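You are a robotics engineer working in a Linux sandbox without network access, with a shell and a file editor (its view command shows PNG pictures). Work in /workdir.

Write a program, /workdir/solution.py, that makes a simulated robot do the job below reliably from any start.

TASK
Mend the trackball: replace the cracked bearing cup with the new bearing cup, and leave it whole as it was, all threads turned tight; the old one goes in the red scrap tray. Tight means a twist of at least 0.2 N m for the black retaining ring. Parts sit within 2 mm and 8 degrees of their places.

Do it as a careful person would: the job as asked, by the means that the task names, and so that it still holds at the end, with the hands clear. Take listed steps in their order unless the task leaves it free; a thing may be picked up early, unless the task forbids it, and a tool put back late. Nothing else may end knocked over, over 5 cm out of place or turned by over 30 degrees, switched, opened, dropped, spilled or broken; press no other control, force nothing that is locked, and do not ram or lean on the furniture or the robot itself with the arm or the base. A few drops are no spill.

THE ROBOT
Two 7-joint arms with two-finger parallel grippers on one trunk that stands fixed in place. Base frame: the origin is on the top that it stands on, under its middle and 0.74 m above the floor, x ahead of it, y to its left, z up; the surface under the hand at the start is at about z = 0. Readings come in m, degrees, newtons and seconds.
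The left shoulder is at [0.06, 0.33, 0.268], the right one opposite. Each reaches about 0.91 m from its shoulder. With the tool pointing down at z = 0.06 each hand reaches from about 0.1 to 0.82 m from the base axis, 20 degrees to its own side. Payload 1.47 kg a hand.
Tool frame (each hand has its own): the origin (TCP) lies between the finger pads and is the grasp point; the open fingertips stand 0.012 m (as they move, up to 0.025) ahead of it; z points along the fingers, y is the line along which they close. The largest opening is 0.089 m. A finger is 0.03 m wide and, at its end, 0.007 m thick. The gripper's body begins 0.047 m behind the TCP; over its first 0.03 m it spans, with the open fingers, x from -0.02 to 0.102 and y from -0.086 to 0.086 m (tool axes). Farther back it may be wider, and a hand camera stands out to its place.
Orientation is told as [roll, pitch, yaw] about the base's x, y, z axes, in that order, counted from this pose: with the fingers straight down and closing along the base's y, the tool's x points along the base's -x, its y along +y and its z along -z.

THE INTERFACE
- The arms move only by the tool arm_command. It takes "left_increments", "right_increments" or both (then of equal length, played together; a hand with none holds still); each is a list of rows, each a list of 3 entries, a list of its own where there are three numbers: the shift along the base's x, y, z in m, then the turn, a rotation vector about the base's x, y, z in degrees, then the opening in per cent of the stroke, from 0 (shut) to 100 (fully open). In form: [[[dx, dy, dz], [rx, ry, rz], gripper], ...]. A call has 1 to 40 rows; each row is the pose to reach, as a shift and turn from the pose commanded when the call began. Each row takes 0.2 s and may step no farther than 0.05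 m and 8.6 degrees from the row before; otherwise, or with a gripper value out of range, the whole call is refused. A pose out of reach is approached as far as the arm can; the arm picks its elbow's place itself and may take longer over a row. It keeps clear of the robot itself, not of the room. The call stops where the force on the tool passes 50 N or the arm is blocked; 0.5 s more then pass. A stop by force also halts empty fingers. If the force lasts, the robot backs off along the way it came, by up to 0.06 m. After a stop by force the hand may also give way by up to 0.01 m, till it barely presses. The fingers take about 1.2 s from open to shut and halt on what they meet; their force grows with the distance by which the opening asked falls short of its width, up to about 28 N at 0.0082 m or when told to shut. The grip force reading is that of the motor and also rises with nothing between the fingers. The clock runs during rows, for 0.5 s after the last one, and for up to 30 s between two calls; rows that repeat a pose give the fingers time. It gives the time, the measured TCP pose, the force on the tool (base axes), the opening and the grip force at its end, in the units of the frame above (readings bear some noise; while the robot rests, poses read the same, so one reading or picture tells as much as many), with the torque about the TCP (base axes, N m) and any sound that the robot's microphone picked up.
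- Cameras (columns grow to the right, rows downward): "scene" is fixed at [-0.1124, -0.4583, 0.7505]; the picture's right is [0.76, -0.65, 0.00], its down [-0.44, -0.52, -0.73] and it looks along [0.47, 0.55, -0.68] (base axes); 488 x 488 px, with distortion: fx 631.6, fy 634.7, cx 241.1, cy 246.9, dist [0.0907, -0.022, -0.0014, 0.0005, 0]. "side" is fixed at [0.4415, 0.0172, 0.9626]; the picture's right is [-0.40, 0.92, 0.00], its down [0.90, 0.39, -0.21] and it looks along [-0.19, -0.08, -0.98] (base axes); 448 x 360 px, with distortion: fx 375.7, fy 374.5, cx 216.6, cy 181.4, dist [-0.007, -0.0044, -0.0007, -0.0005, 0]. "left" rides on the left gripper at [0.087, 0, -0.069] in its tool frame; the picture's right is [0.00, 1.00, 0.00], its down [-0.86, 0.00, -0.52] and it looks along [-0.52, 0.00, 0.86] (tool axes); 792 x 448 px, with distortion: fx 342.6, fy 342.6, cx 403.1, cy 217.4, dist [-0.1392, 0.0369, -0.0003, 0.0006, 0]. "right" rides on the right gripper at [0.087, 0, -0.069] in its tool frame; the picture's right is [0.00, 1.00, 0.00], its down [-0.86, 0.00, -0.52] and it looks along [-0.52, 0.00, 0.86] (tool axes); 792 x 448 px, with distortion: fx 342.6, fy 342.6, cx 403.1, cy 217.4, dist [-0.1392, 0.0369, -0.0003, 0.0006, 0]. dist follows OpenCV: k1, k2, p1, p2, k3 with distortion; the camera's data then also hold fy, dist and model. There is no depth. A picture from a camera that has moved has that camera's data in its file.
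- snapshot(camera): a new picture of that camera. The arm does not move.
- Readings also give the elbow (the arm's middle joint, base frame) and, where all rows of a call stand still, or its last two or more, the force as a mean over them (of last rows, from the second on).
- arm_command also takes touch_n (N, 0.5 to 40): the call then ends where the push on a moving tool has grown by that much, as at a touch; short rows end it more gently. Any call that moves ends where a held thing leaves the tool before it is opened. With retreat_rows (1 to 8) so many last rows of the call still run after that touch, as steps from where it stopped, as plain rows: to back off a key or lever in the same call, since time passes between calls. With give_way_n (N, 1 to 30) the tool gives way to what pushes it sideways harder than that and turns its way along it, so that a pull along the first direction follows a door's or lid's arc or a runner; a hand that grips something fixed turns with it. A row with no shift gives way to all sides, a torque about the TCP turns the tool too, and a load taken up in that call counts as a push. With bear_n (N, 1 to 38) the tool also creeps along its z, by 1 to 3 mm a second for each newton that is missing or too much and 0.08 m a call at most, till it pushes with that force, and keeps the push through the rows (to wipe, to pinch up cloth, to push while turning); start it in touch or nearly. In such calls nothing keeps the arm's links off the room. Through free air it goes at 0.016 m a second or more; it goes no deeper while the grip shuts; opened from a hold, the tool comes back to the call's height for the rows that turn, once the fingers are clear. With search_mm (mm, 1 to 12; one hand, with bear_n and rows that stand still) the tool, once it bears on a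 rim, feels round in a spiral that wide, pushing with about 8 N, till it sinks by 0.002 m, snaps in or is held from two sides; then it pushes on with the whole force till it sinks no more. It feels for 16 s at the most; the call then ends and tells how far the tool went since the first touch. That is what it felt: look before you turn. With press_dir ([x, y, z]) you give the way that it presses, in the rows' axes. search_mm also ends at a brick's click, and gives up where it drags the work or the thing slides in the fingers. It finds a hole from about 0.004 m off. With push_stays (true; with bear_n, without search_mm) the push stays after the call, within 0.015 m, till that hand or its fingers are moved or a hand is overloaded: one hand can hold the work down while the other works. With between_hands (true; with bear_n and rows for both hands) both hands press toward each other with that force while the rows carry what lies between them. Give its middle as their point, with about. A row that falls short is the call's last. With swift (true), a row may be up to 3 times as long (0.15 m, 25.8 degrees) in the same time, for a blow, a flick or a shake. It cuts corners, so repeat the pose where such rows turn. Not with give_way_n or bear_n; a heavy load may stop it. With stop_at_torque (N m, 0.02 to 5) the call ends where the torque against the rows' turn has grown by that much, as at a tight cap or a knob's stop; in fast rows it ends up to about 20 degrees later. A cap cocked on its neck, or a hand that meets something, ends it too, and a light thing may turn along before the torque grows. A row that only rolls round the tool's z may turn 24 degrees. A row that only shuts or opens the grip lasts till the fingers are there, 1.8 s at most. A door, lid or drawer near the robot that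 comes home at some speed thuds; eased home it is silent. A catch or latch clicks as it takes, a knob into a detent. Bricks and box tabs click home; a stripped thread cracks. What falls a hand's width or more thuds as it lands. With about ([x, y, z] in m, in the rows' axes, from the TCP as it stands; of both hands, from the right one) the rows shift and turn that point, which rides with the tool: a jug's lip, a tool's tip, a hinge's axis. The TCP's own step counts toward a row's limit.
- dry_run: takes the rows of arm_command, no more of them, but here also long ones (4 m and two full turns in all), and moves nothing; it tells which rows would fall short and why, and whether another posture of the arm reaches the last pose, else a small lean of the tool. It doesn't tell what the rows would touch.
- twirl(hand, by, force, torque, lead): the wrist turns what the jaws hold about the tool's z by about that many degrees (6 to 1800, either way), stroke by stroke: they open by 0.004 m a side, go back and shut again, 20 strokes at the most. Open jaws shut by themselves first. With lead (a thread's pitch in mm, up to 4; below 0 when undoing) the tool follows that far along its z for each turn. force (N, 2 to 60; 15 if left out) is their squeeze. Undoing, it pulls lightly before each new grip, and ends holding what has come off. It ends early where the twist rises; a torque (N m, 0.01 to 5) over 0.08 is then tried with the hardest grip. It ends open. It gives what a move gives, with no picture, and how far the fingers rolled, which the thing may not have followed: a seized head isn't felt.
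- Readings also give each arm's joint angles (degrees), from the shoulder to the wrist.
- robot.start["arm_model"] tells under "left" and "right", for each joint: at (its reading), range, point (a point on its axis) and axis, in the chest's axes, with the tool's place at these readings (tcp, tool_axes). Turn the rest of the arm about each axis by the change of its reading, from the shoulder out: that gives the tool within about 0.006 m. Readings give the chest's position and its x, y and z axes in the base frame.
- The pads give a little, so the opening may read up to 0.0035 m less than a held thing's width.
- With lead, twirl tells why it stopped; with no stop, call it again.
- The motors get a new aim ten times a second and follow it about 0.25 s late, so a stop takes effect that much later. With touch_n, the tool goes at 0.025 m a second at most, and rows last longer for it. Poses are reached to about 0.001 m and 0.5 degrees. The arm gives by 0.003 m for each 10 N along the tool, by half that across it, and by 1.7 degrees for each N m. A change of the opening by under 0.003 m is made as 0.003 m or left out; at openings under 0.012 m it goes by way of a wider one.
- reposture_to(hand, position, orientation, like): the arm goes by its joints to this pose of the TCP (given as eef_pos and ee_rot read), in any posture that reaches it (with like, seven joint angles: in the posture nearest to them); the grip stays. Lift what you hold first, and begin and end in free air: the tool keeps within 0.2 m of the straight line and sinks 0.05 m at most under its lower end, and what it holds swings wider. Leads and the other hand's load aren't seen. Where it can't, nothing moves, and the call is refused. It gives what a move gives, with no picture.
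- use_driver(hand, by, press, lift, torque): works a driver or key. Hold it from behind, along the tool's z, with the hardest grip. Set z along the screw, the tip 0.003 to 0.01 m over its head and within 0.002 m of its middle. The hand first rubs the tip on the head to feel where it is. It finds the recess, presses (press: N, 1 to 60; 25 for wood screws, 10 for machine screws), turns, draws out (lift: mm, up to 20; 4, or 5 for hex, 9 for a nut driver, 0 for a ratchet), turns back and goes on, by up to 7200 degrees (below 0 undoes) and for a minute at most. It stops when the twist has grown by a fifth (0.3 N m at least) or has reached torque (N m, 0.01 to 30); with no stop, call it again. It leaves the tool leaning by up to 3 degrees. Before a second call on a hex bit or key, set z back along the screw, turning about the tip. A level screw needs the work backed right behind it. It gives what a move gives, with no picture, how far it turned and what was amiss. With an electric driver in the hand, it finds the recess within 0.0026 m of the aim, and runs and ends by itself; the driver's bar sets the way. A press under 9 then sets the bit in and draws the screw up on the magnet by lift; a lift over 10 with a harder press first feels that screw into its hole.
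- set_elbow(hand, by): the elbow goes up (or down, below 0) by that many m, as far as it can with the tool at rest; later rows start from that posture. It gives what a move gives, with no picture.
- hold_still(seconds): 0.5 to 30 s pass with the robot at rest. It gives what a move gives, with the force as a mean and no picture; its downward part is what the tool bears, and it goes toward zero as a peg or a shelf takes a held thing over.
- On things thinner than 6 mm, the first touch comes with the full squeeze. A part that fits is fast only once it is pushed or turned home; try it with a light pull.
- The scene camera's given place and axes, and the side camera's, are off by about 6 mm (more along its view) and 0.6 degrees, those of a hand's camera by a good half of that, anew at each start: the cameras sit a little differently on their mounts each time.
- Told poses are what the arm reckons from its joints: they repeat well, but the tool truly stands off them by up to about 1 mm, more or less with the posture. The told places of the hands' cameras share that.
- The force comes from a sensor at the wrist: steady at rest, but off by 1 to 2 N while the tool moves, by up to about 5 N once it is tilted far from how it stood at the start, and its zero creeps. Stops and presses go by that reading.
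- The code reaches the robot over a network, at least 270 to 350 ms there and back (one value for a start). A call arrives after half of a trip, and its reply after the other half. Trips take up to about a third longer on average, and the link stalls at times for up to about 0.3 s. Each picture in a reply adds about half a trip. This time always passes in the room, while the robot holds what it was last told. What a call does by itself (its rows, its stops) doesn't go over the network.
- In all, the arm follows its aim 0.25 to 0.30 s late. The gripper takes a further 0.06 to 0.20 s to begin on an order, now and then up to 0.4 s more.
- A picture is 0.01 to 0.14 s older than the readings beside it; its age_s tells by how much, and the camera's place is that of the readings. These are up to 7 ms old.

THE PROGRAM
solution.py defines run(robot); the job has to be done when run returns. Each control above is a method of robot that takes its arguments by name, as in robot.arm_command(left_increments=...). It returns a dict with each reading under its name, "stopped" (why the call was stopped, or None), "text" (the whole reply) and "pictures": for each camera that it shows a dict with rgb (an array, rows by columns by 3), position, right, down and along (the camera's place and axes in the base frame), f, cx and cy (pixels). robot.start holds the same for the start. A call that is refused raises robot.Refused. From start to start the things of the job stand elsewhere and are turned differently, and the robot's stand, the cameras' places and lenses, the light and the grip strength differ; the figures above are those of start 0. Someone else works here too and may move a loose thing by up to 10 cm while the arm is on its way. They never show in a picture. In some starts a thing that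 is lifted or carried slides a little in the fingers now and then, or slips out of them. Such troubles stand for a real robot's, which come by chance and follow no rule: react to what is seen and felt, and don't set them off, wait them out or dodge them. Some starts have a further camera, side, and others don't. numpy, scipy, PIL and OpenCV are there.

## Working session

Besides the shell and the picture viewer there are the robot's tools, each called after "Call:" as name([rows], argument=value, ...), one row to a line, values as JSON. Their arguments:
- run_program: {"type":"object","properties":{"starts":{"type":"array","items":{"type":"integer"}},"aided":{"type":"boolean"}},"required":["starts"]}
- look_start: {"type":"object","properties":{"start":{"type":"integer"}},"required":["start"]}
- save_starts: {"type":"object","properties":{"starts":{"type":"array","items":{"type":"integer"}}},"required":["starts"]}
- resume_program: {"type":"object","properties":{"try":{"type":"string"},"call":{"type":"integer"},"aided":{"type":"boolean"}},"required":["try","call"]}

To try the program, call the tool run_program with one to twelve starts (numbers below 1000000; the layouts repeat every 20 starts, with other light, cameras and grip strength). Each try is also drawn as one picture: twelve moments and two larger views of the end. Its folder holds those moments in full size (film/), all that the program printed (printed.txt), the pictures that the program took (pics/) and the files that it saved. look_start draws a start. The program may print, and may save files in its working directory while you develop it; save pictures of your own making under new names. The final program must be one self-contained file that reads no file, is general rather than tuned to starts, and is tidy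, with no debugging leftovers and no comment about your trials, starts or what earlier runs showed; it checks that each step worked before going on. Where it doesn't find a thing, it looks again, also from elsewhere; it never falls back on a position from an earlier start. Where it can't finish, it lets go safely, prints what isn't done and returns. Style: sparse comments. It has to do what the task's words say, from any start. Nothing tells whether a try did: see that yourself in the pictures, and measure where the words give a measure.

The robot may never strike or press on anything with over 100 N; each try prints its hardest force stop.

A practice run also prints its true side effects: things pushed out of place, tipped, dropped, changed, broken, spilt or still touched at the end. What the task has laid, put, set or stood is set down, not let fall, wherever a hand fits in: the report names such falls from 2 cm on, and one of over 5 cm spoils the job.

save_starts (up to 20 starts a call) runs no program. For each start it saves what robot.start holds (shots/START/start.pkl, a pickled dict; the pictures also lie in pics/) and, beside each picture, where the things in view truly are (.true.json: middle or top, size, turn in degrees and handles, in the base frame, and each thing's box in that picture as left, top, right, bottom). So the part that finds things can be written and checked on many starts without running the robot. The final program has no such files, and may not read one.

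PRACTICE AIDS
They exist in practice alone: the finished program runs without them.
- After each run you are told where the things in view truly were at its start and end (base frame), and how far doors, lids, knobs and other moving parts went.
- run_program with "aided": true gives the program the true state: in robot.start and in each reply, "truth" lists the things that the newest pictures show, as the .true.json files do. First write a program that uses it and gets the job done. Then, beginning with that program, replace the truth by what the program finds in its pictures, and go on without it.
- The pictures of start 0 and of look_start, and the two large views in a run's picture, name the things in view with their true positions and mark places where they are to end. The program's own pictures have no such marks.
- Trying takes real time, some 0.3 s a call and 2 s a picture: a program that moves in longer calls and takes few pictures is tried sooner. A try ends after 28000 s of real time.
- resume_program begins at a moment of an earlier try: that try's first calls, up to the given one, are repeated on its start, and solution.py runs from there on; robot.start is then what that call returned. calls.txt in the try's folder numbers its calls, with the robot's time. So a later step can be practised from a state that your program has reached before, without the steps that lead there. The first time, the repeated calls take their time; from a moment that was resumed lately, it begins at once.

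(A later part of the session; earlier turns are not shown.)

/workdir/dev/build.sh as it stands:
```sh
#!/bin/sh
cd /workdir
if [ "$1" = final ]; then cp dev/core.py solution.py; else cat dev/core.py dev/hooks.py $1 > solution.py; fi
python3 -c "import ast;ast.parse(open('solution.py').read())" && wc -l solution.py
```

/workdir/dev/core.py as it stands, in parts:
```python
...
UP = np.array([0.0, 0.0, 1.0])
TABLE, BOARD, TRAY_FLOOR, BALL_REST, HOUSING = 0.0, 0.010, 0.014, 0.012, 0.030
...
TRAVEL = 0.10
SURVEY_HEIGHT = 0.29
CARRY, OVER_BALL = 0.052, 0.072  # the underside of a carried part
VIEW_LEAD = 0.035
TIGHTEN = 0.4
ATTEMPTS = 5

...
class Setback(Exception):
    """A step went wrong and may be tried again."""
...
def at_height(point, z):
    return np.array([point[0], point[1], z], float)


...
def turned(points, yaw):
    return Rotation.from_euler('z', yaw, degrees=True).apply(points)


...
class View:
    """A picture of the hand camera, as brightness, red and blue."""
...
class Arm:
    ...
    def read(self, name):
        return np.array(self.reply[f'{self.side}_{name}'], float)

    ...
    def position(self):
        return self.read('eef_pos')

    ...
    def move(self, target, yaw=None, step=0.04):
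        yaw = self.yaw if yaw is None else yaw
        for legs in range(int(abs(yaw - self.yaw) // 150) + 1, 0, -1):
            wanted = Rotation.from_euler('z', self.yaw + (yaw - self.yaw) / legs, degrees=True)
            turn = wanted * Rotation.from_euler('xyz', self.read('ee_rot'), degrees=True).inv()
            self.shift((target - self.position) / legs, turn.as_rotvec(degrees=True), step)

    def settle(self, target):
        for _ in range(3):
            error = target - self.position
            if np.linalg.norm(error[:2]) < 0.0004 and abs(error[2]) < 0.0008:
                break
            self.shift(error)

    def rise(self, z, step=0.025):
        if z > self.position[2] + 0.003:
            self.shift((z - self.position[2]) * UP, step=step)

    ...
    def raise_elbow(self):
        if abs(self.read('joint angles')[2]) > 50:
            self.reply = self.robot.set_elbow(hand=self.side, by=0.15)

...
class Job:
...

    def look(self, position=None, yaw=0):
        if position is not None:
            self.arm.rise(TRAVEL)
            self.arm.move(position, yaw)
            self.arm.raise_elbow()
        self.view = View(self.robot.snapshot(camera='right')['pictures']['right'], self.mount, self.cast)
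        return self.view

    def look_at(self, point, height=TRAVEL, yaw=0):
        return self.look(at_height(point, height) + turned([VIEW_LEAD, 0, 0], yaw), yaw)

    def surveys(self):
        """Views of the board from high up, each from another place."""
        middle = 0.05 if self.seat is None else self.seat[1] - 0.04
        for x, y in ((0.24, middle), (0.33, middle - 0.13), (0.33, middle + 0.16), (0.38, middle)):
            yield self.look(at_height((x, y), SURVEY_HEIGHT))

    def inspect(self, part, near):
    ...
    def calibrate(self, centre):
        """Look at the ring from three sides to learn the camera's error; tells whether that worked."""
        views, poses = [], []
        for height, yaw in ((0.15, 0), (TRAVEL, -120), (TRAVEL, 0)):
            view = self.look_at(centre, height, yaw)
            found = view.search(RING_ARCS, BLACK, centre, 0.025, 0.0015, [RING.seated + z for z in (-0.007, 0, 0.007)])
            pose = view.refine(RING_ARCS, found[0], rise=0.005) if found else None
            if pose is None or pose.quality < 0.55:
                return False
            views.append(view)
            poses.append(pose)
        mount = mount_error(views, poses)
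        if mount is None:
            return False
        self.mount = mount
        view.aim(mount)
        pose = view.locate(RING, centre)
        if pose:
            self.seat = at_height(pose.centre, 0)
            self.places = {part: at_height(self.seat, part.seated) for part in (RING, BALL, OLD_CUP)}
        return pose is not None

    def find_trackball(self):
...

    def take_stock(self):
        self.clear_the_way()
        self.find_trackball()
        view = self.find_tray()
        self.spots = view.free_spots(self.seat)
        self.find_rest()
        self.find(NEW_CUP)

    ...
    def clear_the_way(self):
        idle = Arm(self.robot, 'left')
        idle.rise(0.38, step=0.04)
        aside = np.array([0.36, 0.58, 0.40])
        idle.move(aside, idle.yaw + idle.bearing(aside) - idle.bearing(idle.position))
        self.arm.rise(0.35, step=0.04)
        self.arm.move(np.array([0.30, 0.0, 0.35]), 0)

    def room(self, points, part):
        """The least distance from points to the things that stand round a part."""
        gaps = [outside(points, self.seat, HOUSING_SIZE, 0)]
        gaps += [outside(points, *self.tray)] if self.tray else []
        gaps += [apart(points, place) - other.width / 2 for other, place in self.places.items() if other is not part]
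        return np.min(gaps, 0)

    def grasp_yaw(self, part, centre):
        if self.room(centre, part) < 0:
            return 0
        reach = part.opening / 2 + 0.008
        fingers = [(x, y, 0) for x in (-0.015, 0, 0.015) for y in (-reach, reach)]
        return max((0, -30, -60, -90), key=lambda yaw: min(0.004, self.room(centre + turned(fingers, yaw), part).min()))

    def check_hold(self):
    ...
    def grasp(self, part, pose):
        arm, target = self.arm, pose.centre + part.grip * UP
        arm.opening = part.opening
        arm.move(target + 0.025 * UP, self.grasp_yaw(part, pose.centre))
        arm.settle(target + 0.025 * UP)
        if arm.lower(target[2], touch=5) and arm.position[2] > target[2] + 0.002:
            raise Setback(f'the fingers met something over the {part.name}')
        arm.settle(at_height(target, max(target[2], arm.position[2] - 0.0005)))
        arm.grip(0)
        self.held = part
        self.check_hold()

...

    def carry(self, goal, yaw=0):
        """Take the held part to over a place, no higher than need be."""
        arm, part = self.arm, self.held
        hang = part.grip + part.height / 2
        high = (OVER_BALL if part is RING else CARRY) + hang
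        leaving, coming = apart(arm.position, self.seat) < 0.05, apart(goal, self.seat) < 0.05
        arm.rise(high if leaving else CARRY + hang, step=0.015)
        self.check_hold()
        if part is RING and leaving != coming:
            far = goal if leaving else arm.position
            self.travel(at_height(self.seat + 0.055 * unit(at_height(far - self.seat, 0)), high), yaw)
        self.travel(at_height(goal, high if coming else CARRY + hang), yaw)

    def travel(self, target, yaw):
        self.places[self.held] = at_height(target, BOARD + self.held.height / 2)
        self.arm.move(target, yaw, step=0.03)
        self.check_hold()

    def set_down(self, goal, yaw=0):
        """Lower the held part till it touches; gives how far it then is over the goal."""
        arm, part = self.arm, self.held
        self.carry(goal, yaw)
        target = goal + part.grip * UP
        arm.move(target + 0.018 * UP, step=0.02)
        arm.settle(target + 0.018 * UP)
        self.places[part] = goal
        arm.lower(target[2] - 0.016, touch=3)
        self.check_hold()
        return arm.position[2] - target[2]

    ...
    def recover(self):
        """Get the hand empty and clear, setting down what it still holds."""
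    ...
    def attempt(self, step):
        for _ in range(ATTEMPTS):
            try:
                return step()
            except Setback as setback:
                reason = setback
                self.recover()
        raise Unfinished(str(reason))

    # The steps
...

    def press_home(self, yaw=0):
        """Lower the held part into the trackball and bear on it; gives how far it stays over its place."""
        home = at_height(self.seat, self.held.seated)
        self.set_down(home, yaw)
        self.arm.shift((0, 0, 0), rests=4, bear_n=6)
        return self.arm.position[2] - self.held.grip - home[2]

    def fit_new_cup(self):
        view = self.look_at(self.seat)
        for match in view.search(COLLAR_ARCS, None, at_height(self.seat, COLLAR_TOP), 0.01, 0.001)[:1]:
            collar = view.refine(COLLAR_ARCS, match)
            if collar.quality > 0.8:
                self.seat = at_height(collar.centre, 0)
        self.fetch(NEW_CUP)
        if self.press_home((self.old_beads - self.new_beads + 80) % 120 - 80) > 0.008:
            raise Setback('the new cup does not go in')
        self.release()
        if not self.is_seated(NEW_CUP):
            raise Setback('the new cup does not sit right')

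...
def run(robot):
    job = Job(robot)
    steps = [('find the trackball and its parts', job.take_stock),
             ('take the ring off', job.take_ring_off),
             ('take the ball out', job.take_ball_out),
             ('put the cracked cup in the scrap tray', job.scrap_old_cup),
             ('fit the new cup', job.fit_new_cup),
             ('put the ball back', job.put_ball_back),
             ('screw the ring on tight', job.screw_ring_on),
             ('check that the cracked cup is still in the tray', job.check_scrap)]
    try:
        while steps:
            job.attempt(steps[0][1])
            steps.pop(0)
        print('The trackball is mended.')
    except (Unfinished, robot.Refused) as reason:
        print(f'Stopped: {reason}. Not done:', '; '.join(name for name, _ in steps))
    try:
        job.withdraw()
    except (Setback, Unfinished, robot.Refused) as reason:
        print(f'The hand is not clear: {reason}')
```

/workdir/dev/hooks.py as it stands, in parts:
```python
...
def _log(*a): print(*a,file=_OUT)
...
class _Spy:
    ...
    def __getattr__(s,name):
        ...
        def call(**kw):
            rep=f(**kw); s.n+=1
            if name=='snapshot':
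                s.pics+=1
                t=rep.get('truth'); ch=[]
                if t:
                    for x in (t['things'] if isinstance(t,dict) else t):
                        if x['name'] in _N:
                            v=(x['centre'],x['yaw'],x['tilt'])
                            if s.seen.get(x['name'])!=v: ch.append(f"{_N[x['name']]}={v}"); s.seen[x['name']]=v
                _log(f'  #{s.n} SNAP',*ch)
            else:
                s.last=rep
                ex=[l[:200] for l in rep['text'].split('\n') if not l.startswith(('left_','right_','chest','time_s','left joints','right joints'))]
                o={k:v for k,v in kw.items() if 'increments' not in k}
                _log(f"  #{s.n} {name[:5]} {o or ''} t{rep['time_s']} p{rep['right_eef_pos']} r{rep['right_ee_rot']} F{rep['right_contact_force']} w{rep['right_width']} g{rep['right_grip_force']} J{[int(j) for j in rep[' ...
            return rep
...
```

```bash
cd /workdir; cp dev/core.py dev/core_v1.py; python3 - <<'EOF'
import re
s=open('dev/core.py').read()
def rep(a,b,n=1):
    global s
    assert s.count(a)==n,(a,s.count(a))
    s=s.replace(a,b)
rep("""TIGHTEN = 0.4
""","""YAWS = (0, -30, 30, -60, 60, -90, 90)
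TIGHTEN = 0.4
""")
rep("""    def settle(self, target):
""","""    def can_pass(self, points, yaw):
        rows = [[(point - self.position).tolist(), [0, 0, yaw - self.yaw], 100] for point in points]
        return 'every row is in reach' in self.robot.dry_run(**{f'{self.side}_increments': rows})['text']

    def go(self, choices, down_to=None, step=0.04):
        \"\"\"Go to the first (place, yaw) that is in reach, straight or round a corner.\"\"\"
        for target, yaw in choices:
            ways = [[target]]
            if abs(target[2] - self.position[2]) > 0.07:
                ways += [[at_height(self.position, target[2]), target], [at_height(target, self.position[2]), target]]
            for way in ways:
                if self.can_pass(way if down_to is None else way + [at_height(target, down_to)], yaw):
                    for point in way:
                        self.move(point, yaw, step)
                    return
        raise Setback('a place is out of reach')

    def settle(self, target):
""")
rep("""    def look(self, position=None, yaw=0):
        if position is not None:
            self.arm.rise(TRAVEL)
            self.arm.move(position, yaw)
            self.arm.raise_elbow()
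        self.view = View(self.robot.snapshot(camera='right')['pictures']['right'], self.mount, self.cast)
        return self.view

    def look_at(self, point, height=TRAVEL, yaw=0):
        return self.look(at_height(point, height) + turned([VIEW_LEAD, 0, 0], yaw), yaw)
""","""    def look(self, choices):
        self.arm.rise(TRAVEL)
        self.arm.go(choices)
        self.arm.raise_elbow()
        self.view = View(self.robot.snapshot(camera='right')['pictures']['right'], self.mount, self.cast)
        return self.view

    def look_at(self, point, height=TRAVEL, yaws=YAWS):
        return self.look((at_height(point, height) + turned([VIEW_LEAD, 0, 0], yaw), yaw) for yaw in yaws)
""")
rep("""            yield self.look(at_height((x, y), SURVEY_HEIGHT))
""","""            yield self.look((at_height((x + ahead, y), SURVEY_HEIGHT), 0) for ahead in (0, 0.04))
""")
rep("""        for height, yaw in ((0.15, 0), (TRAVEL, -120), (TRAVEL, 0)):
            view = self.look_at(centre, height, yaw)
""","""        for height, yaws in ((0.15, YAWS), (TRAVEL, (-120, 120)), (TRAVEL, YAWS)):
            view = self.look_at(centre, height, yaws)
""")
rep("""    def take_stock(self):
        self.clear_the_way()
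        self.find_trackball()
""","""    def take_stock(self):
        self.find_trackball()
""")
rep("""    def grasp_yaw(self, part, centre):
        if self.room(centre, part) < 0:
            return 0
        reach = part.opening / 2 + 0.008
        fingers = [(x, y, 0) for x in (-0.015, 0, 0.015) for y in (-reach, reach)]
        return max((0, -30, -60, -90), key=lambda yaw: min(0.004, self.room(centre + turned(fingers, yaw), part).min()))
""","""    def grasp_yaws(self, part, centre):
        \"\"\"Yaws to take a part by, those with room for the fingers first.\"\"\"
        if self.room(centre, part) < 0:
            return YAWS
        reach = part.opening / 2 + 0.008
        fingers = [(x, y, 0) for x in (-0.015, 0, 0.015) for y in (-reach, reach)]
        return sorted(YAWS, key=lambda yaw: -min(0.004, self.room(centre + turned(fingers, yaw), part).min()))
""")
rep("""        arm.move(target + 0.025 * UP, self.grasp_yaw(part, pose.centre))
""","""        arm.go([(target + 0.025 * UP, yaw) for yaw in self.grasp_yaws(part, pose.centre)], target[2])
""")
rep("def carry(self, goal, yaw=0):","def carry(self, goal, yaws):")
rep("""at_height(far - self.seat, 0)), high), yaw)
        self.travel(at_height(goal, high if coming else CARRY + hang), yaw)

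    def travel(self, target, yaw):
        self.places[self.held] = at_height(target, BOARD + self.held.height / 2)
        self.arm.move(target, yaw, step=0.03)
""","""at_height(far - self.seat, 0)), high), yaws)
        self.travel(at_height(goal, high if coming else CARRY + hang), yaws, goal[2] + part.grip)

    def travel(self, target, yaws, down_to=None):
        self.places[self.held] = at_height(target, BOARD + self.held.height / 2)
        self.arm.go([(target, yaw) for yaw in yaws], down_to, step=0.03)
""")
rep("def set_down(self, goal, yaw=0):","def set_down(self, goal, yaws=YAWS):")
rep("self.carry(goal, yaw)","self.carry(goal, yaws)")
rep("def press_home(self, yaw=0):","def press_home(self, yaws=YAWS):")
rep("self.set_down(home, yaw)","self.set_down(home, yaws)")
rep("""        if self.press_home((self.old_beads - self.new_beads + 80) % 120 - 80) > 0.008:
""","""        yaw = (self.old_beads - self.new_beads + 80) % 120 - 80
        if self.press_home((yaw, yaw + 120)) > 0.008:
""")
rep("""        self.recover()
        self.arm.rise(0.22)
""","""        self.recover()
        self.arm.go([(np.array([0.30, 0.0, 0.22]), 0)])
""")
rep("""    steps = [('find the trackball and its parts', job.take_stock),
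""","""    steps = [('move the left hand aside', job.clear_the_way),
             ('find the trackball and its parts', job.take_stock),
""")
open('dev/core.py','w').write(s)

h=open('dev/hooks.py').read()
h=h.replace("""            else:
                s.last=rep
""","""            elif name=='dry_run':
                if 'every row is in reach' not in rep['text']: _log(f'  #{s.n} DRY',np.round(kw['right_increments'][-1][0],3),round(kw['right_increments'][-1][1][2]),rep['text'][:260].replace('\\n',' '))
            else:
                s.last=rep
""")
open('dev/hooks.py','w').write(h)
EOF
dev/build.sh
```

```text
790 solution.py
```

Call:
run_program(starts=[30,34,35,36,37,38,39,27,40,41,42,43], aided=true)

```text
start 30: the program ran to its end; ended at 438 s after 273 calls; force stops 0; side effects: none; picture: runs/016_start30/film.png
truly, at the start (base frame, m): new bearing cup middle [0.321, -0.019, 0.021], turned -53.0 degrees; red ball middle [0.245, 0.2, 0.049], turned -90.0 degrees; black retaining ring middle [0.245, 0.2, 0.043], turned -90.0 degrees; scrap tray top [0.2, -0.005, 0.014], turned -90.0 degrees; leaflet middle [0.54, 0.223, 0.133], turned -91.0 degrees; red scrap tray middle [0.2, -0.005, 0.019], turned -90.0 degrees; trackball housing middle [0.245, 0.2, 0.024], turned -90.0 degrees; blue kit board middle [0.255, 0.2, 0.009], turned -90.0 degrees
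truly, at the end (base frame, m): new bearing cup middle [0.245, 0.2, 0.035], turned -91.0 degrees; red ball middle [0.245, 0.2, 0.049], turned -92.0 degrees; black retaining ring middle [0.245, 0.2, 0.043], turned -93.0 degrees; cracked bearing cup middle [0.201, -0.005, 0.025], turned -89.0 degrees; scrap tray top [0.2, -0.005, 0.014], turned -90.0 degrees; red scrap tray middle [0.2, -0.005, 0.019], turned -90.0 degrees; trackball housing middle [0.245, 0.2, 0.024], turned -91.0 degrees; blue kit board middle [0.255, 0.2, 0.009], turned -90.0 degrees; leaflet middle [0.54, 0.223, 0.133], turned -91.0 degrees
! the new cup does not go in
! the new cup does not go in
The trackball is mended.

start 34: the program ran to its end; ended at 387 s after 221 calls; force stops 0; side effects: none; picture: runs/016_start34/film.png
truly, at the start (base frame, m): new bearing cup middle [0.39, 0.106, 0.021], turned 145.0 degrees; red ball middle [0.295, 0.1, 0.049], turned -90.0 degrees; black retaining ring middle [0.295, 0.1, 0.043], turned -90.0 degrees; cracked bearing cup middle [0.295, 0.1, 0.035], turned -90.0 degrees; scrap tray top [0.25, -0.105, 0.014], turned -90.0 degrees; leaflet middle [0.583, 0.131, 0.133], turned -93.0 degrees; trackball housing middle [0.295, 0.1, 0.024], turned -90.0 degrees; red scrap tray middle [0.25, -0.105, 0.019], turned -90.0 degrees; blue kit board middle [0.305, 0.1, 0.009], turned -90.0 degrees
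truly, at the end (base frame, m): new bearing cup middle [0.295, 0.101, 0.035], turned 148.0 degrees; red ball middle [0.295, 0.101, 0.049], turned -102.0 degrees; black retaining ring middle [0.295, 0.1, 0.043], turned -100.0 degrees; cracked bearing cup middle [0.249, -0.106, 0.025], turned -89.0 degrees; scrap tray top [0.25, -0.105, 0.014], turned -90.0 degrees; trackball housing middle [0.295, 0.1, 0.024], turned -91.0 degrees; red scrap tray middle [0.25, -0.105, 0.019], turned -90.0 degrees; blue kit board middle [0.305, 0.1, 0.009], turned -90.0 degrees; leaflet middle [0.583, 0.131, 0.133], turned -93.0 degrees
! the new cup does not go in
The trackball is mended.

start 35: the program ran to its end; ended at 334 s after 191 calls; force stops 0; side effects: none; picture: runs/016_start35/film.png
truly, at the start (base frame, m): new bearing cup middle [0.358, -0.118, 0.021], turned -168.0 degrees; red ball middle [0.295, 0.05, 0.049], turned -90.0 degrees; black retaining ring middle [0.295, 0.05, 0.043], turned -90.0 degrees; scrap tray top [0.247, -0.083, 0.014], turned 21.0 degrees; leaflet middle [0.566, 0.087, 0.133], turned -96.0 degrees; trackball housing middle [0.295, 0.05, 0.024], turned -90.0 degrees; blue kit board middle [0.305, 0.05, 0.009], turned -90.0 degrees; red scrap tray middle [0.247, -0.083, 0.019], turned 21.0 degrees
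truly, at the end (base frame, m): new bearing cup middle [0.294, 0.05, 0.035], turned 149.0 degrees; red ball middle [0.294, 0.05, 0.049], turned -87.0 degrees; black retaining ring middle [0.295, 0.05, 0.043], turned -93.0 degrees; cracked bearing cup middle [0.248, -0.084, 0.025], turned -89.0 degrees; scrap tray top [0.247, -0.083, 0.014], turned 21.0 degrees; trackball housing middle [0.295, 0.05, 0.024], turned -91.0 degrees; blue kit board middle [0.305, 0.05, 0.009], turned -90.0 degrees; red scrap tray middle [0.247, -0.083, 0.019], turned 21.0 degrees; leaflet middle [0.566, 0.087, 0.133], turned -96.0 degrees
The trackball is mended.

start 36: the program ran to its end; ended at 335 s after 192 calls; force stops 0; side effects: none; picture: runs/016_start36/film.png
truly, at the start (base frame, m): new bearing cup middle [0.353, 0.025, 0.021], turned 162.0 degrees; red ball middle [0.245, 0.1, 0.049], turned -90.0 degrees; black retaining ring middle [0.245, 0.1, 0.043], turned -90.0 degrees; scrap tray top [0.2, -0.105, 0.014], turned -90.0 degrees; leaflet middle [0.534, -0.009, 0.133], turned -94.0 degrees; red scrap tray middle [0.2, -0.105, 0.019], turned -90.0 degrees; trackball housing middle [0.245, 0.1, 0.024], turned -90.0 degrees; blue kit board middle [0.255, 0.1, 0.009], turned -90.0 degrees
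truly, at the end (base frame, m): new bearing cup middle [0.245, 0.1, 0.035], turned 149.0 degrees; red ball middle [0.245, 0.1, 0.049], turned -92.0 degrees; black retaining ring middle [0.245, 0.1, 0.043], turned -92.0 degrees; cracked bearing cup middle [0.202, -0.106, 0.025], turned -89.0 degrees; scrap tray top [0.2, -0.105, 0.014], turned -90.0 degrees; trackball housing middle [0.245, 0.1, 0.024], turned -91.0 degrees; blue kit board middle [0.255, 0.1, 0.009], turned -90.0 degrees; red scrap tray middle [0.2, -0.105, 0.019], turned -90.0 degrees; leaflet middle [0.534, -0.009, 0.133], turned -94.0 degrees; second keyboard half middle [0.198, 0.737, 0.021], turned -90.0 degrees
The trackball is mended.

start 37: the program ran to its end; ended at 369 s after 208 calls; force stops 0; side effects: none; picture: runs/016_start37/film.png
truly, at the start (base frame, m): new bearing cup middle [0.417, -0.129, 0.021], turned 38.0 degrees; red ball middle [0.295, 0.0, 0.049], turned -90.0 degrees; black retaining ring middle [0.295, 0.0, 0.043], turned -90.0 degrees; scrap tray top [0.25, -0.205, 0.014], turned -90.0 degrees; leaflet middle [0.58, -0.021, 0.133], turned -85.0 degrees; trackball housing middle [0.295, 0.0, 0.024], turned -90.0 degrees; blue kit board middle [0.305, 0.0, 0.009], turned -90.0 degrees; red scrap tray middle [0.25, -0.205, 0.019], turned -90.0 degrees
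truly, at the end (base frame, m): new bearing cup middle [0.295, 0.0, 0.035], turned 27.0 degrees; red ball middle [0.295, 0.0, 0.049], turned -92.0 degrees; black retaining ring middle [0.295, 0.0, 0.043], turned -93.0 degrees; cracked bearing cup middle [0.25, -0.205, 0.025], turned -89.0 degrees; scrap tray top [0.25, -0.205, 0.014], turned -90.0 degrees; trackball housing middle [0.295, 0.0, 0.024], turned -91.0 degrees; blue kit board middle [0.305, 0.0, 0.009], turned -90.0 degrees; red scrap tray middle [0.25, -0.205, 0.019], turned -90.0 degrees; leaflet middle [0.58, -0.021, 0.133], turned -85.0 degrees
The trackball is mended.

start 38: the program ran to its end; ended at 358 s after 200 calls; force stops 0; side effects: none; picture: runs/016_start38/film.png
truly, at the start (base frame, m): new bearing cup middle [0.3, -0.09, 0.021], turned -177.0 degrees; red ball middle [0.245, 0.1, 0.049], turned -90.0 degrees; black retaining ring middle [0.245, 0.1, 0.043], turned -90.0 degrees; scrap tray top [0.2, -0.105, 0.014], turned -90.0 degrees; leaflet middle [0.51, 0.023, 0.133], turned -88.0 degrees; trackball housing middle [0.245, 0.1, 0.024], turned -90.0 degrees; blue kit board middle [0.255, 0.1, 0.009], turned -90.0 degrees; red scrap tray middle [0.2, -0.105, 0.019], turned -90.0 degrees
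truly, at the end (base frame, m): new bearing cup middle [0.245, 0.1, 0.035], turned 147.0 degrees; red ball middle [0.245, 0.1, 0.049], turned -92.0 degrees; black retaining ring middle [0.245, 0.1, 0.043], turned -40.0 degrees; cracked bearing cup middle [0.201, -0.105, 0.025], turned -84.0 degrees; scrap tray top [0.2, -0.105, 0.014], turned -90.0 degrees; trackball housing middle [0.245, 0.1, 0.024], turned -91.0 degrees; blue kit board middle [0.255, 0.1, 0.009], turned -90.0 degrees; leaflet middle [0.51, 0.023, 0.133], turned -88.0 degrees; red scrap tray middle [0.2, -0.105, 0.019], turned -90.0 degrees
The trackball is mended.

start 39: the program ran to its end; ended at 339 s after 192 calls; force stops 0; side effects: none; picture: runs/016_start39/film.png
truly, at the start (base frame, m): new bearing cup middle [0.302, 0.08, 0.021], turned -56.0 degrees; red ball middle [0.245, 0.2, 0.049], turned -90.0 degrees; black retaining ring middle [0.245, 0.2, 0.043], turned -90.0 degrees; scrap tray top [0.209, 0.068, 0.014], turned -86.0 degrees; leaflet middle [0.532, 0.145, 0.133], turned -88.0 degrees; red scrap tray middle [0.209, 0.068, 0.019], turned -86.0 degrees; trackball housing middle [0.245, 0.2, 0.024], turned -90.0 degrees; blue kit board middle [0.255, 0.2, 0.009], turned -90.0 degrees
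truly, at the end (base frame, m): new bearing cup middle [0.245, 0.2, 0.035], turned -91.0 degrees; red ball middle [0.245, 0.2, 0.049], turned -91.0 degrees; black retaining ring middle [0.245, 0.2, 0.043], turned -93.0 degrees; cracked bearing cup middle [0.21, 0.067, 0.025], turned -90.0 degrees; scrap tray top [0.209, 0.068, 0.014], turned -86.0 degrees; red scrap tray middle [0.209, 0.068, 0.019], turned -86.0 degrees; trackball housing middle [0.245, 0.2, 0.024], turned -91.0 degrees; blue kit board middle [0.255, 0.2, 0.009], turned -90.0 degrees; leaflet middle [0.532, 0.145, 0.133], turned -88.0 degrees
The trackball is mended.

start 27: the program ran to its end; ended at 363 s after 233 calls; force stops 0; side effects: none; picture: runs/016_start27/film.png
truly, at the start (base frame, m): new bearing cup middle [0.314, -0.121, 0.021], turned 137.0 degrees; red ball middle [0.245, 0.0, 0.049], turned -90.0 degrees; black retaining ring middle [0.245, 0.0, 0.043], turned -90.0 degrees; scrap tray top [0.2, -0.205, 0.014], turned -90.0 degrees; leaflet middle [0.517, -0.035, 0.133], turned -84.0 degrees; trackball housing middle [0.245, 0.0, 0.024], turned -90.0 degrees; blue kit board middle [0.255, 0.0, 0.009], turned -90.0 degrees; red scrap tray middle [0.2, -0.205, 0.019], turned -90.0 degrees
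truly, at the end (base frame, m): new bearing cup middle [0.314, -0.121, 0.021], turned 137.0 degrees; red ball middle [0.285, 0.125, 0.029], turned -89.0 degrees; black retaining ring middle [0.253, 0.19, 0.023], turned 90.0 degrees; cracked bearing cup middle [0.299, -0.194, 0.021], turned -89.0 degrees; scrap tray top [0.2, -0.205, 0.014], turned -90.0 degrees; trackball housing middle [0.245, 0.0, 0.024], turned -89.0 degrees; blue kit board middle [0.255, 0.0, 0.009], turned -90.0 degrees; leaflet middle [0.517, -0.035, 0.133], turned -84.0 degrees; red scrap tray middle [0.2, -0.205, 0.019], turned -90.0 degrees
! a place is out of reach
! a place is out of reach
! a place is out of reach
! a place is out of reach
! a place is out of reach
! a place is out of reach
Stopped: a place is out of reach. Not done: put the cracked cup in the scrap tray; fit the new cup; put the ball back; screw the ring on tight; check that the cracked cup is still in the tray

start 40: the program ran to its end; ended at 326 s after 186 calls; force stops 0; side effects: none; picture: runs/016_start40/film.png
truly, at the start (base frame, m): new bearing cup middle [0.399, -0.155, 0.021], turned 105.0 degrees; red ball middle [0.295, 0.0, 0.049], turned -90.0 degrees; black retaining ring middle [0.295, 0.0, 0.043], turned -90.0 degrees; cracked bearing cup middle [0.295, 0.0, 0.035], turned -90.0 degrees; scrap tray top [0.282, -0.185, 0.014], turned -132.0 degrees; trackball housing middle [0.295, 0.0, 0.024], turned -90.0 degrees; red scrap tray middle [0.282, -0.185, 0.019], turned -132.0 degrees; leaflet middle [0.597, 0.002, 0.133], turned -94.0 degrees; blue kit board middle [0.305, 0.0, 0.009], turned -90.0 degrees
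truly, at the end (base frame, m): new bearing cup middle [0.295, 0.0, 0.035], turned 29.0 degrees; red ball middle [0.295, 0.0, 0.049], turned -92.0 degrees; black retaining ring middle [0.295, 0.0, 0.043], turned -100.0 degrees; cracked bearing cup middle [0.283, -0.184, 0.025], turned -89.0 degrees; scrap tray top [0.282, -0.185, 0.014], turned -132.0 degrees; trackball housing middle [0.295, 0.0, 0.024], turned -90.0 degrees; blue kit board middle [0.305, 0.0, 0.009], turned -90.0 degrees; red scrap tray middle [0.282, -0.185, 0.019], turned -132.0 degrees; leaflet middle [0.597, 0.002, 0.133], turned -94.0 degrees; second keyboard half middle [0.248, 0.637, 0.021], turned -90.0 degrees
The trackball is mended.

start 41: the program ran to its end; ended at 371 s after 199 calls; force stops 0; side effects: none; picture: runs/016_start41/film.png
truly, at the start (base frame, m): new bearing cup middle [0.293, -0.099, 0.021], turned -54.0 degrees; red ball middle [0.245, 0.1, 0.049], turned -90.0 degrees; black retaining ring middle [0.245, 0.1, 0.043], turned -90.0 degrees; cracked bearing cup middle [0.245, 0.1, 0.035], turned -90.0 degrees; scrap tray top [0.2, -0.105, 0.014], turned -90.0 degrees; leaflet middle [0.52, 0.155, 0.133], turned -88.0 degrees; trackball housing middle [0.245, 0.1, 0.024], turned -90.0 degrees; red scrap tray middle [0.2, -0.105, 0.019], turned -90.0 degrees; blue kit board middle [0.255, 0.1, 0.009], turned -90.0 degrees
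truly, at the end (base frame, m): new bearing cup middle [0.245, 0.1, 0.035], turned -91.0 degrees; red ball middle [0.245, 0.1, 0.049], turned -91.0 degrees; black retaining ring middle [0.245, 0.1, 0.043], turned -92.0 degrees; cracked bearing cup middle [0.201, -0.105, 0.025], turned -89.0 degrees; scrap tray top [0.2, -0.105, 0.014], turned -90.0 degrees; trackball housing middle [0.245, 0.1, 0.024], turned -91.0 degrees; blue kit board middle [0.255, 0.1, 0.009], turned -90.0 degrees; red scrap tray middle [0.2, -0.105, 0.019], turned -90.0 degrees; leaflet middle [0.52, 0.155, 0.133], turned -88.0 degrees; second keyboard half middle [0.198, 0.737, 0.021], turned -90.0 degrees
The trackball is mended.

start 42: the program ran to its end; ended at 357 s after 195 calls; force stops 0; side effects: none; picture: runs/016_start42/film.png
truly, at the start (base frame, m): new bearing cup middle [0.344, -0.148, 0.021], turned -146.0 degrees; red ball middle [0.295, 0.05, 0.049], turned -90.0 degrees; black retaining ring middle [0.295, 0.05, 0.043], turned -90.0 degrees; scrap tray top [0.25, -0.155, 0.014], turned -90.0 degrees; leaflet middle [0.555, -0.057, 0.133], turned -90.0 degrees; trackball housing middle [0.295, 0.05, 0.024], turned -90.0 degrees; blue kit board middle [0.305, 0.05, 0.009], turned -90.0 degrees; red scrap tray middle [0.25, -0.155, 0.019], turned -90.0 degrees
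truly, at the end (base frame, m): new bearing cup middle [0.295, 0.05, 0.035], turned 149.0 degrees; red ball middle [0.295, 0.05, 0.049], turned -89.0 degrees; black retaining ring middle [0.295, 0.05, 0.043], turned -93.0 degrees; cracked bearing cup middle [0.251, -0.155, 0.025], turned -90.0 degrees; scrap tray top [0.25, -0.155, 0.014], turned -90.0 degrees; trackball housing middle [0.295, 0.05, 0.024], turned -91.0 degrees; blue kit board middle [0.305, 0.05, 0.009], turned -90.0 degrees; red scrap tray middle [0.25, -0.155, 0.019], turned -90.0 degrees; leaflet middle [0.555, -0.057, 0.133], turned -90.0 degrees; second keyboard half middle [0.248, 0.687, 0.021], turned -90.0 degrees
The trackball is mended.

start 43: the program ran to its end; ended at 364 s after 196 calls; force stops 0; side effects: none; picture: runs/016_start43/film.png
truly, at the start (base frame, m): new bearing cup middle [0.403, -0.05, 0.021], turned -68.0 degrees; red ball middle [0.295, 0.1, 0.049], turned -90.0 degrees; black retaining ring middle [0.295, 0.1, 0.043], turned -90.0 degrees; cracked bearing cup middle [0.295, 0.1, 0.035], turned -90.0 degrees; scrap tray top [0.25, -0.105, 0.014], turned -90.0 degrees; leaflet middle [0.558, 0.041, 0.133], turned -91.0 degrees; red scrap tray middle [0.25, -0.105, 0.019], turned -90.0 degrees; trackball housing middle [0.295, 0.1, 0.024], turned -90.0 degrees; blue kit board middle [0.305, 0.1, 0.009], turned -90.0 degrees
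truly, at the end (base frame, m): new bearing cup middle [0.295, 0.1, 0.035], turned -93.0 degrees; red ball middle [0.295, 0.1, 0.049], turned -90.0 degrees; black retaining ring middle [0.295, 0.1, 0.043], turned -93.0 degrees; cracked bearing cup middle [0.25, -0.104, 0.025], turned -89.0 degrees; scrap tray top [0.25, -0.105, 0.014], turned -90.0 degrees; trackball housing middle [0.295, 0.1, 0.024], turned -91.0 degrees; red scrap tray middle [0.25, -0.105, 0.019], turned -90.0 degrees; blue kit board middle [0.305, 0.1, 0.009], turned -90.0 degrees; leaflet middle [0.558, 0.041, 0.133], turned -91.0 degrees; second keyboard half middle [0.248, 0.737, 0.021], turned -90.0 degrees
The trackball is mended.
```

```bash
cd /workdir; f(){ cut -c1-330 $1 | sed -e 's/arm_c  //' -e 's/, /,/g'; }; f runs/016_start27/out.txt | sed -n '/scrap_old_cup/,$p' | head -42; echo; echo ======; grep -h DRY runs/016_start*/out.txt | cut -c1-250 | sort | uniq -c | sort -rn | head -0; for d in runs/016_start*; do echo $d $(grep -c DRY $d/out.txt); done; grep DRY runs/016_start30/out.txt runs/016_start39/out.txt| cut -c1-300
```

```text
> scrap_old_cup
  #78 t155.6 p[0.2401,-0.0395,0.2902] r[0.0,-0.1,0.0] F[0.2,0.3,-0.4] w0.0437 g0.1 J[39,-27,15,132,7,75,-128]
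  #79 SNAP
= tray -> [[0.1979,-0.2042,0.014],[0.112,0.084],90]
> find cracked cup
  #81 t158.7 p[0.2783,0.0001,0.0997] r[-0.1,0.0,0.0] F[0.2,0.3,0.0] w0.0437 g0.1 J[37,-1,19,142,0,39,-124]
  #82 SNAP
= locate cracked cup -> Pose([0.2436,0.0003,0.0345] tilt [-0.0,0.0] q 0.65)
= find cracked cup -> Pose([0.2436,0.0003,0.0345] tilt [-0.0,0.0] q 0.65)
= bead_angle -> 30.41
= bead_angle -> 30.41
> grasp cracked cup Pose([0.2436,0.0003,0.0345] tilt [-0.0,0.0] q 0.65)
  #84 t161.7 p[0.2436,-0.0002,0.087] r[-0.1,-0.1,0.0] F[0.1,0.3,0.0] w0.0504 g0.1 J[39,-3,21,146,1,36,-120]
  #85 t163.0 p[0.244,0.0,0.0871] r[-0.1,0.0,0.0] F[0.1,0.2,-0.1] w0.0504 g0.0 J[39,-3,21,146,1,36,-120]
  #86 t164.3 p[0.2433,0.0007,0.0869] r[-0.1,-0.1,0.0] F[0.2,0.2,0.0] w0.0504 g0.0 J[39,-3,21,146,1,36,-120]
  #87 t165.6 p[0.2441,-0.0,0.087] r[-0.1,0.0,0.0] F[0.1,0.1,-0.1] w0.0504 g0.1 J[39,-3,21,146,1,36,-120]
  #88 arm_c {'touch_n': 5} t167.7 p[0.2438,-0.0002,0.0623] r[-0.1,0.0,0.0] F[0.0,0.3,-0.1] w0.0504 g0.0 J[39,0,21,147,0,31,-118]
  #89 t169.0 p[0.2438,-0.0002,0.0624] r[-0.1,-0.1,0.0] F[0.1,0.1,-0.1] w0.0504 g0.0 J[39,0,21,147,0,31,-118]
  #90 t170.2 p[0.2438,0.0014,0.0615] r[-0.1,-0.1,0.0] F[0.1,0.1,0.0] w0.0504 g0.0 J[39,1,21,147,-1,31,-118]
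  #91 t171.5 p[0.2433,-0.0002,0.0614] r[-0.1,0.0,0.0] F[0.1,0.0,-0.3] w0.0504 g0.0 J[39,1,21,147,0,31,-118]
  #92 t173.4 p[0.2434,-0.0,0.0618] r[-0.2,0.0,0.0] F[0.1,0.0,0.1] w0.0421 g26.9 J[39,0,21,147,0,31,-118]
> set_down [0.1979,-0.2042,0.0245]
  #93 t174.8 p[0.243,0.0005,0.09] r[-0.1,0.0,0.0] F[0.1,0.1,-0.2] w0.0421 g27.2 J[39,-3,21,146,2,37,-120]
  #95 t177.9 p[0.1986,-0.2044,0.0896] r[-0.1,0.0,0.0] F[0.2,0.2,-0.1] w0.0421 g27.3 J[27,-56,22,180,23,56,-152]
  #96 t179.0 p[0.1986,-0.2045,0.0895] r[-0.1,0.0,0.0] F[0.2,0.1,-0.2] w0.0421 g27.0 J[27,-57,22,180,23,56,-152] right hand out of reach,approached as far as the arm can: row 1 (row 1: the arm would meet the robot's body; short by 0.019 m and 0.0 degrees)
!!! Setback a place is out of reach
> recover
> park
> set_down [0.2979,-0.1952,0.0205]
  #98 t181.6 p[0.298,-0.1952,0.0899] r[0.3,-0.1,0.1] F[0.3,0.1,-0.1] w0.0421 g27.2 J[12,-26,19,166,13,39,-160]
  #99 t183.1 p[0.2968,-0.195,0.0663] r[0.3,0.0,0.0] F[0.0,0.2,-0.2] w0.0421 g26.8 J[12,-21,19,167,13,32,-160]
  #100 t184.4 p[0.2984,-0.1951,0.0664] r[0.3,-0.1,0.0] F[0.0,0.2,-0.1] w0.0421 g26.4 J[12,-21,19,167,13,32,-160]
  #101 t185.7 p[0.2983,-0.1951,0.0664] r[0.3,0.0,0.0] F[0.1,0.1,-0.2] w0.0421 g27.2 J[12,-21,19,167,13,32,-160]
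  #102 t187.0 p[0.2975,-0.1959,0.0648] r[-0.1,0.3,0.0] F[0.2,0.2,0.0] w0.0421 g26.9 J[12,-20,20,167,13,33,-159]
  #103 arm_c {'touch_n': 3} t189.0 p[0.2977,-0.1953,0.0477] r[-0.1,0.3,0.0] F[-0.5,0.0,1.2] w0.0421 g27.2 J[12,-16,20,167,12,27,-158] stopped in row 1 (right hand): the force on the tool changed by as much as was asked; the commanded pose now lies on the row's line,as far along as the tool got
= set_down -> -0.0003
  #104 t190.7 p[0.2981,-0.1952,0.0476] r[-0.1,0.3,0.0] F[0.2,0.2,-0.1] w0.0499 g0.1 J[12,-15,20,167,12,27,-158]
  #105 t192.4 p[0.2976,-0.1952,0.0999] r[0.0,0.2,0.0] F[0.2,0.1,-0.2] w0.0499 g0.0 J[13,-28,17,165,12,42,-159]
  #107 t194.2 p[0.3331,-0.1956,0.0999] r[0.0,-0.2,0.1] F[0.0,0.2,-0.1] w0.0499 g0.0 J[10,-20,16,160,9,39,-160]
  #108 SNAP old=([0.3,-0.195,0.021],-89.0,0)
= locate cracked cup -> Pose([0.2983,-0.1946,0.0205] tilt [-0.0,0.0] q 0.79)
= park -> Pose([0.2983,-0.1946,0.0205] tilt [-0.0,0.0] q 0.79)

======
runs/016_start27 0
runs/016_start30 5
runs/016_start34 0
runs/016_start35 0
runs/016_start36 0
runs/016_start37 0
runs/016_start38 0
runs/016_start39 0
runs/016_start40 0
runs/016_start41 0
runs/016_start42 0
runs/016_start43 0
runs/016_start30/out.txt:  #22 DRY [ 0.08   0.164 -0.19 ] 0 right hand would fall short: row 1 (row 1: the arm would meet the other arm; short by 0.106 m and 0.0 degrees; another posture of the arm reaches the last pose)
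runs/016_start30/out.txt:  #27 DRY [-0.081 -0.165  0.19 ] 0 right hand would fall short: row 1 (row 1: the arm would meet the other arm; short by 0.182 m and 0.0 degrees; another posture of the arm reaches the last pose)
runs/016_start30/out.txt:  #28 DRY [-0.081 -0.165  0.19 ] 0 right hand would fall short: row 1, 2 (row 1: the arm is stretched; short by 0.106 m and 0.0 degrees; another posture of the arm reaches the last pose)
runs/016_start30/out.txt:  #89 DRY [-0.081 -0.164  0.19 ] 0 right hand would fall short: row 1 (row 1: the arm would meet the other arm; short by 0.186 m and 0.0 degrees; another posture of the arm reaches the last pose)
runs/016_start30/out.txt:  #90 DRY [-0.081 -0.164  0.19 ] 0 right hand would fall short: row 1 (row 1: the arm is stretched; short by 0.108 m and 0.0 degrees; another posture of the arm reaches the last pose)
```

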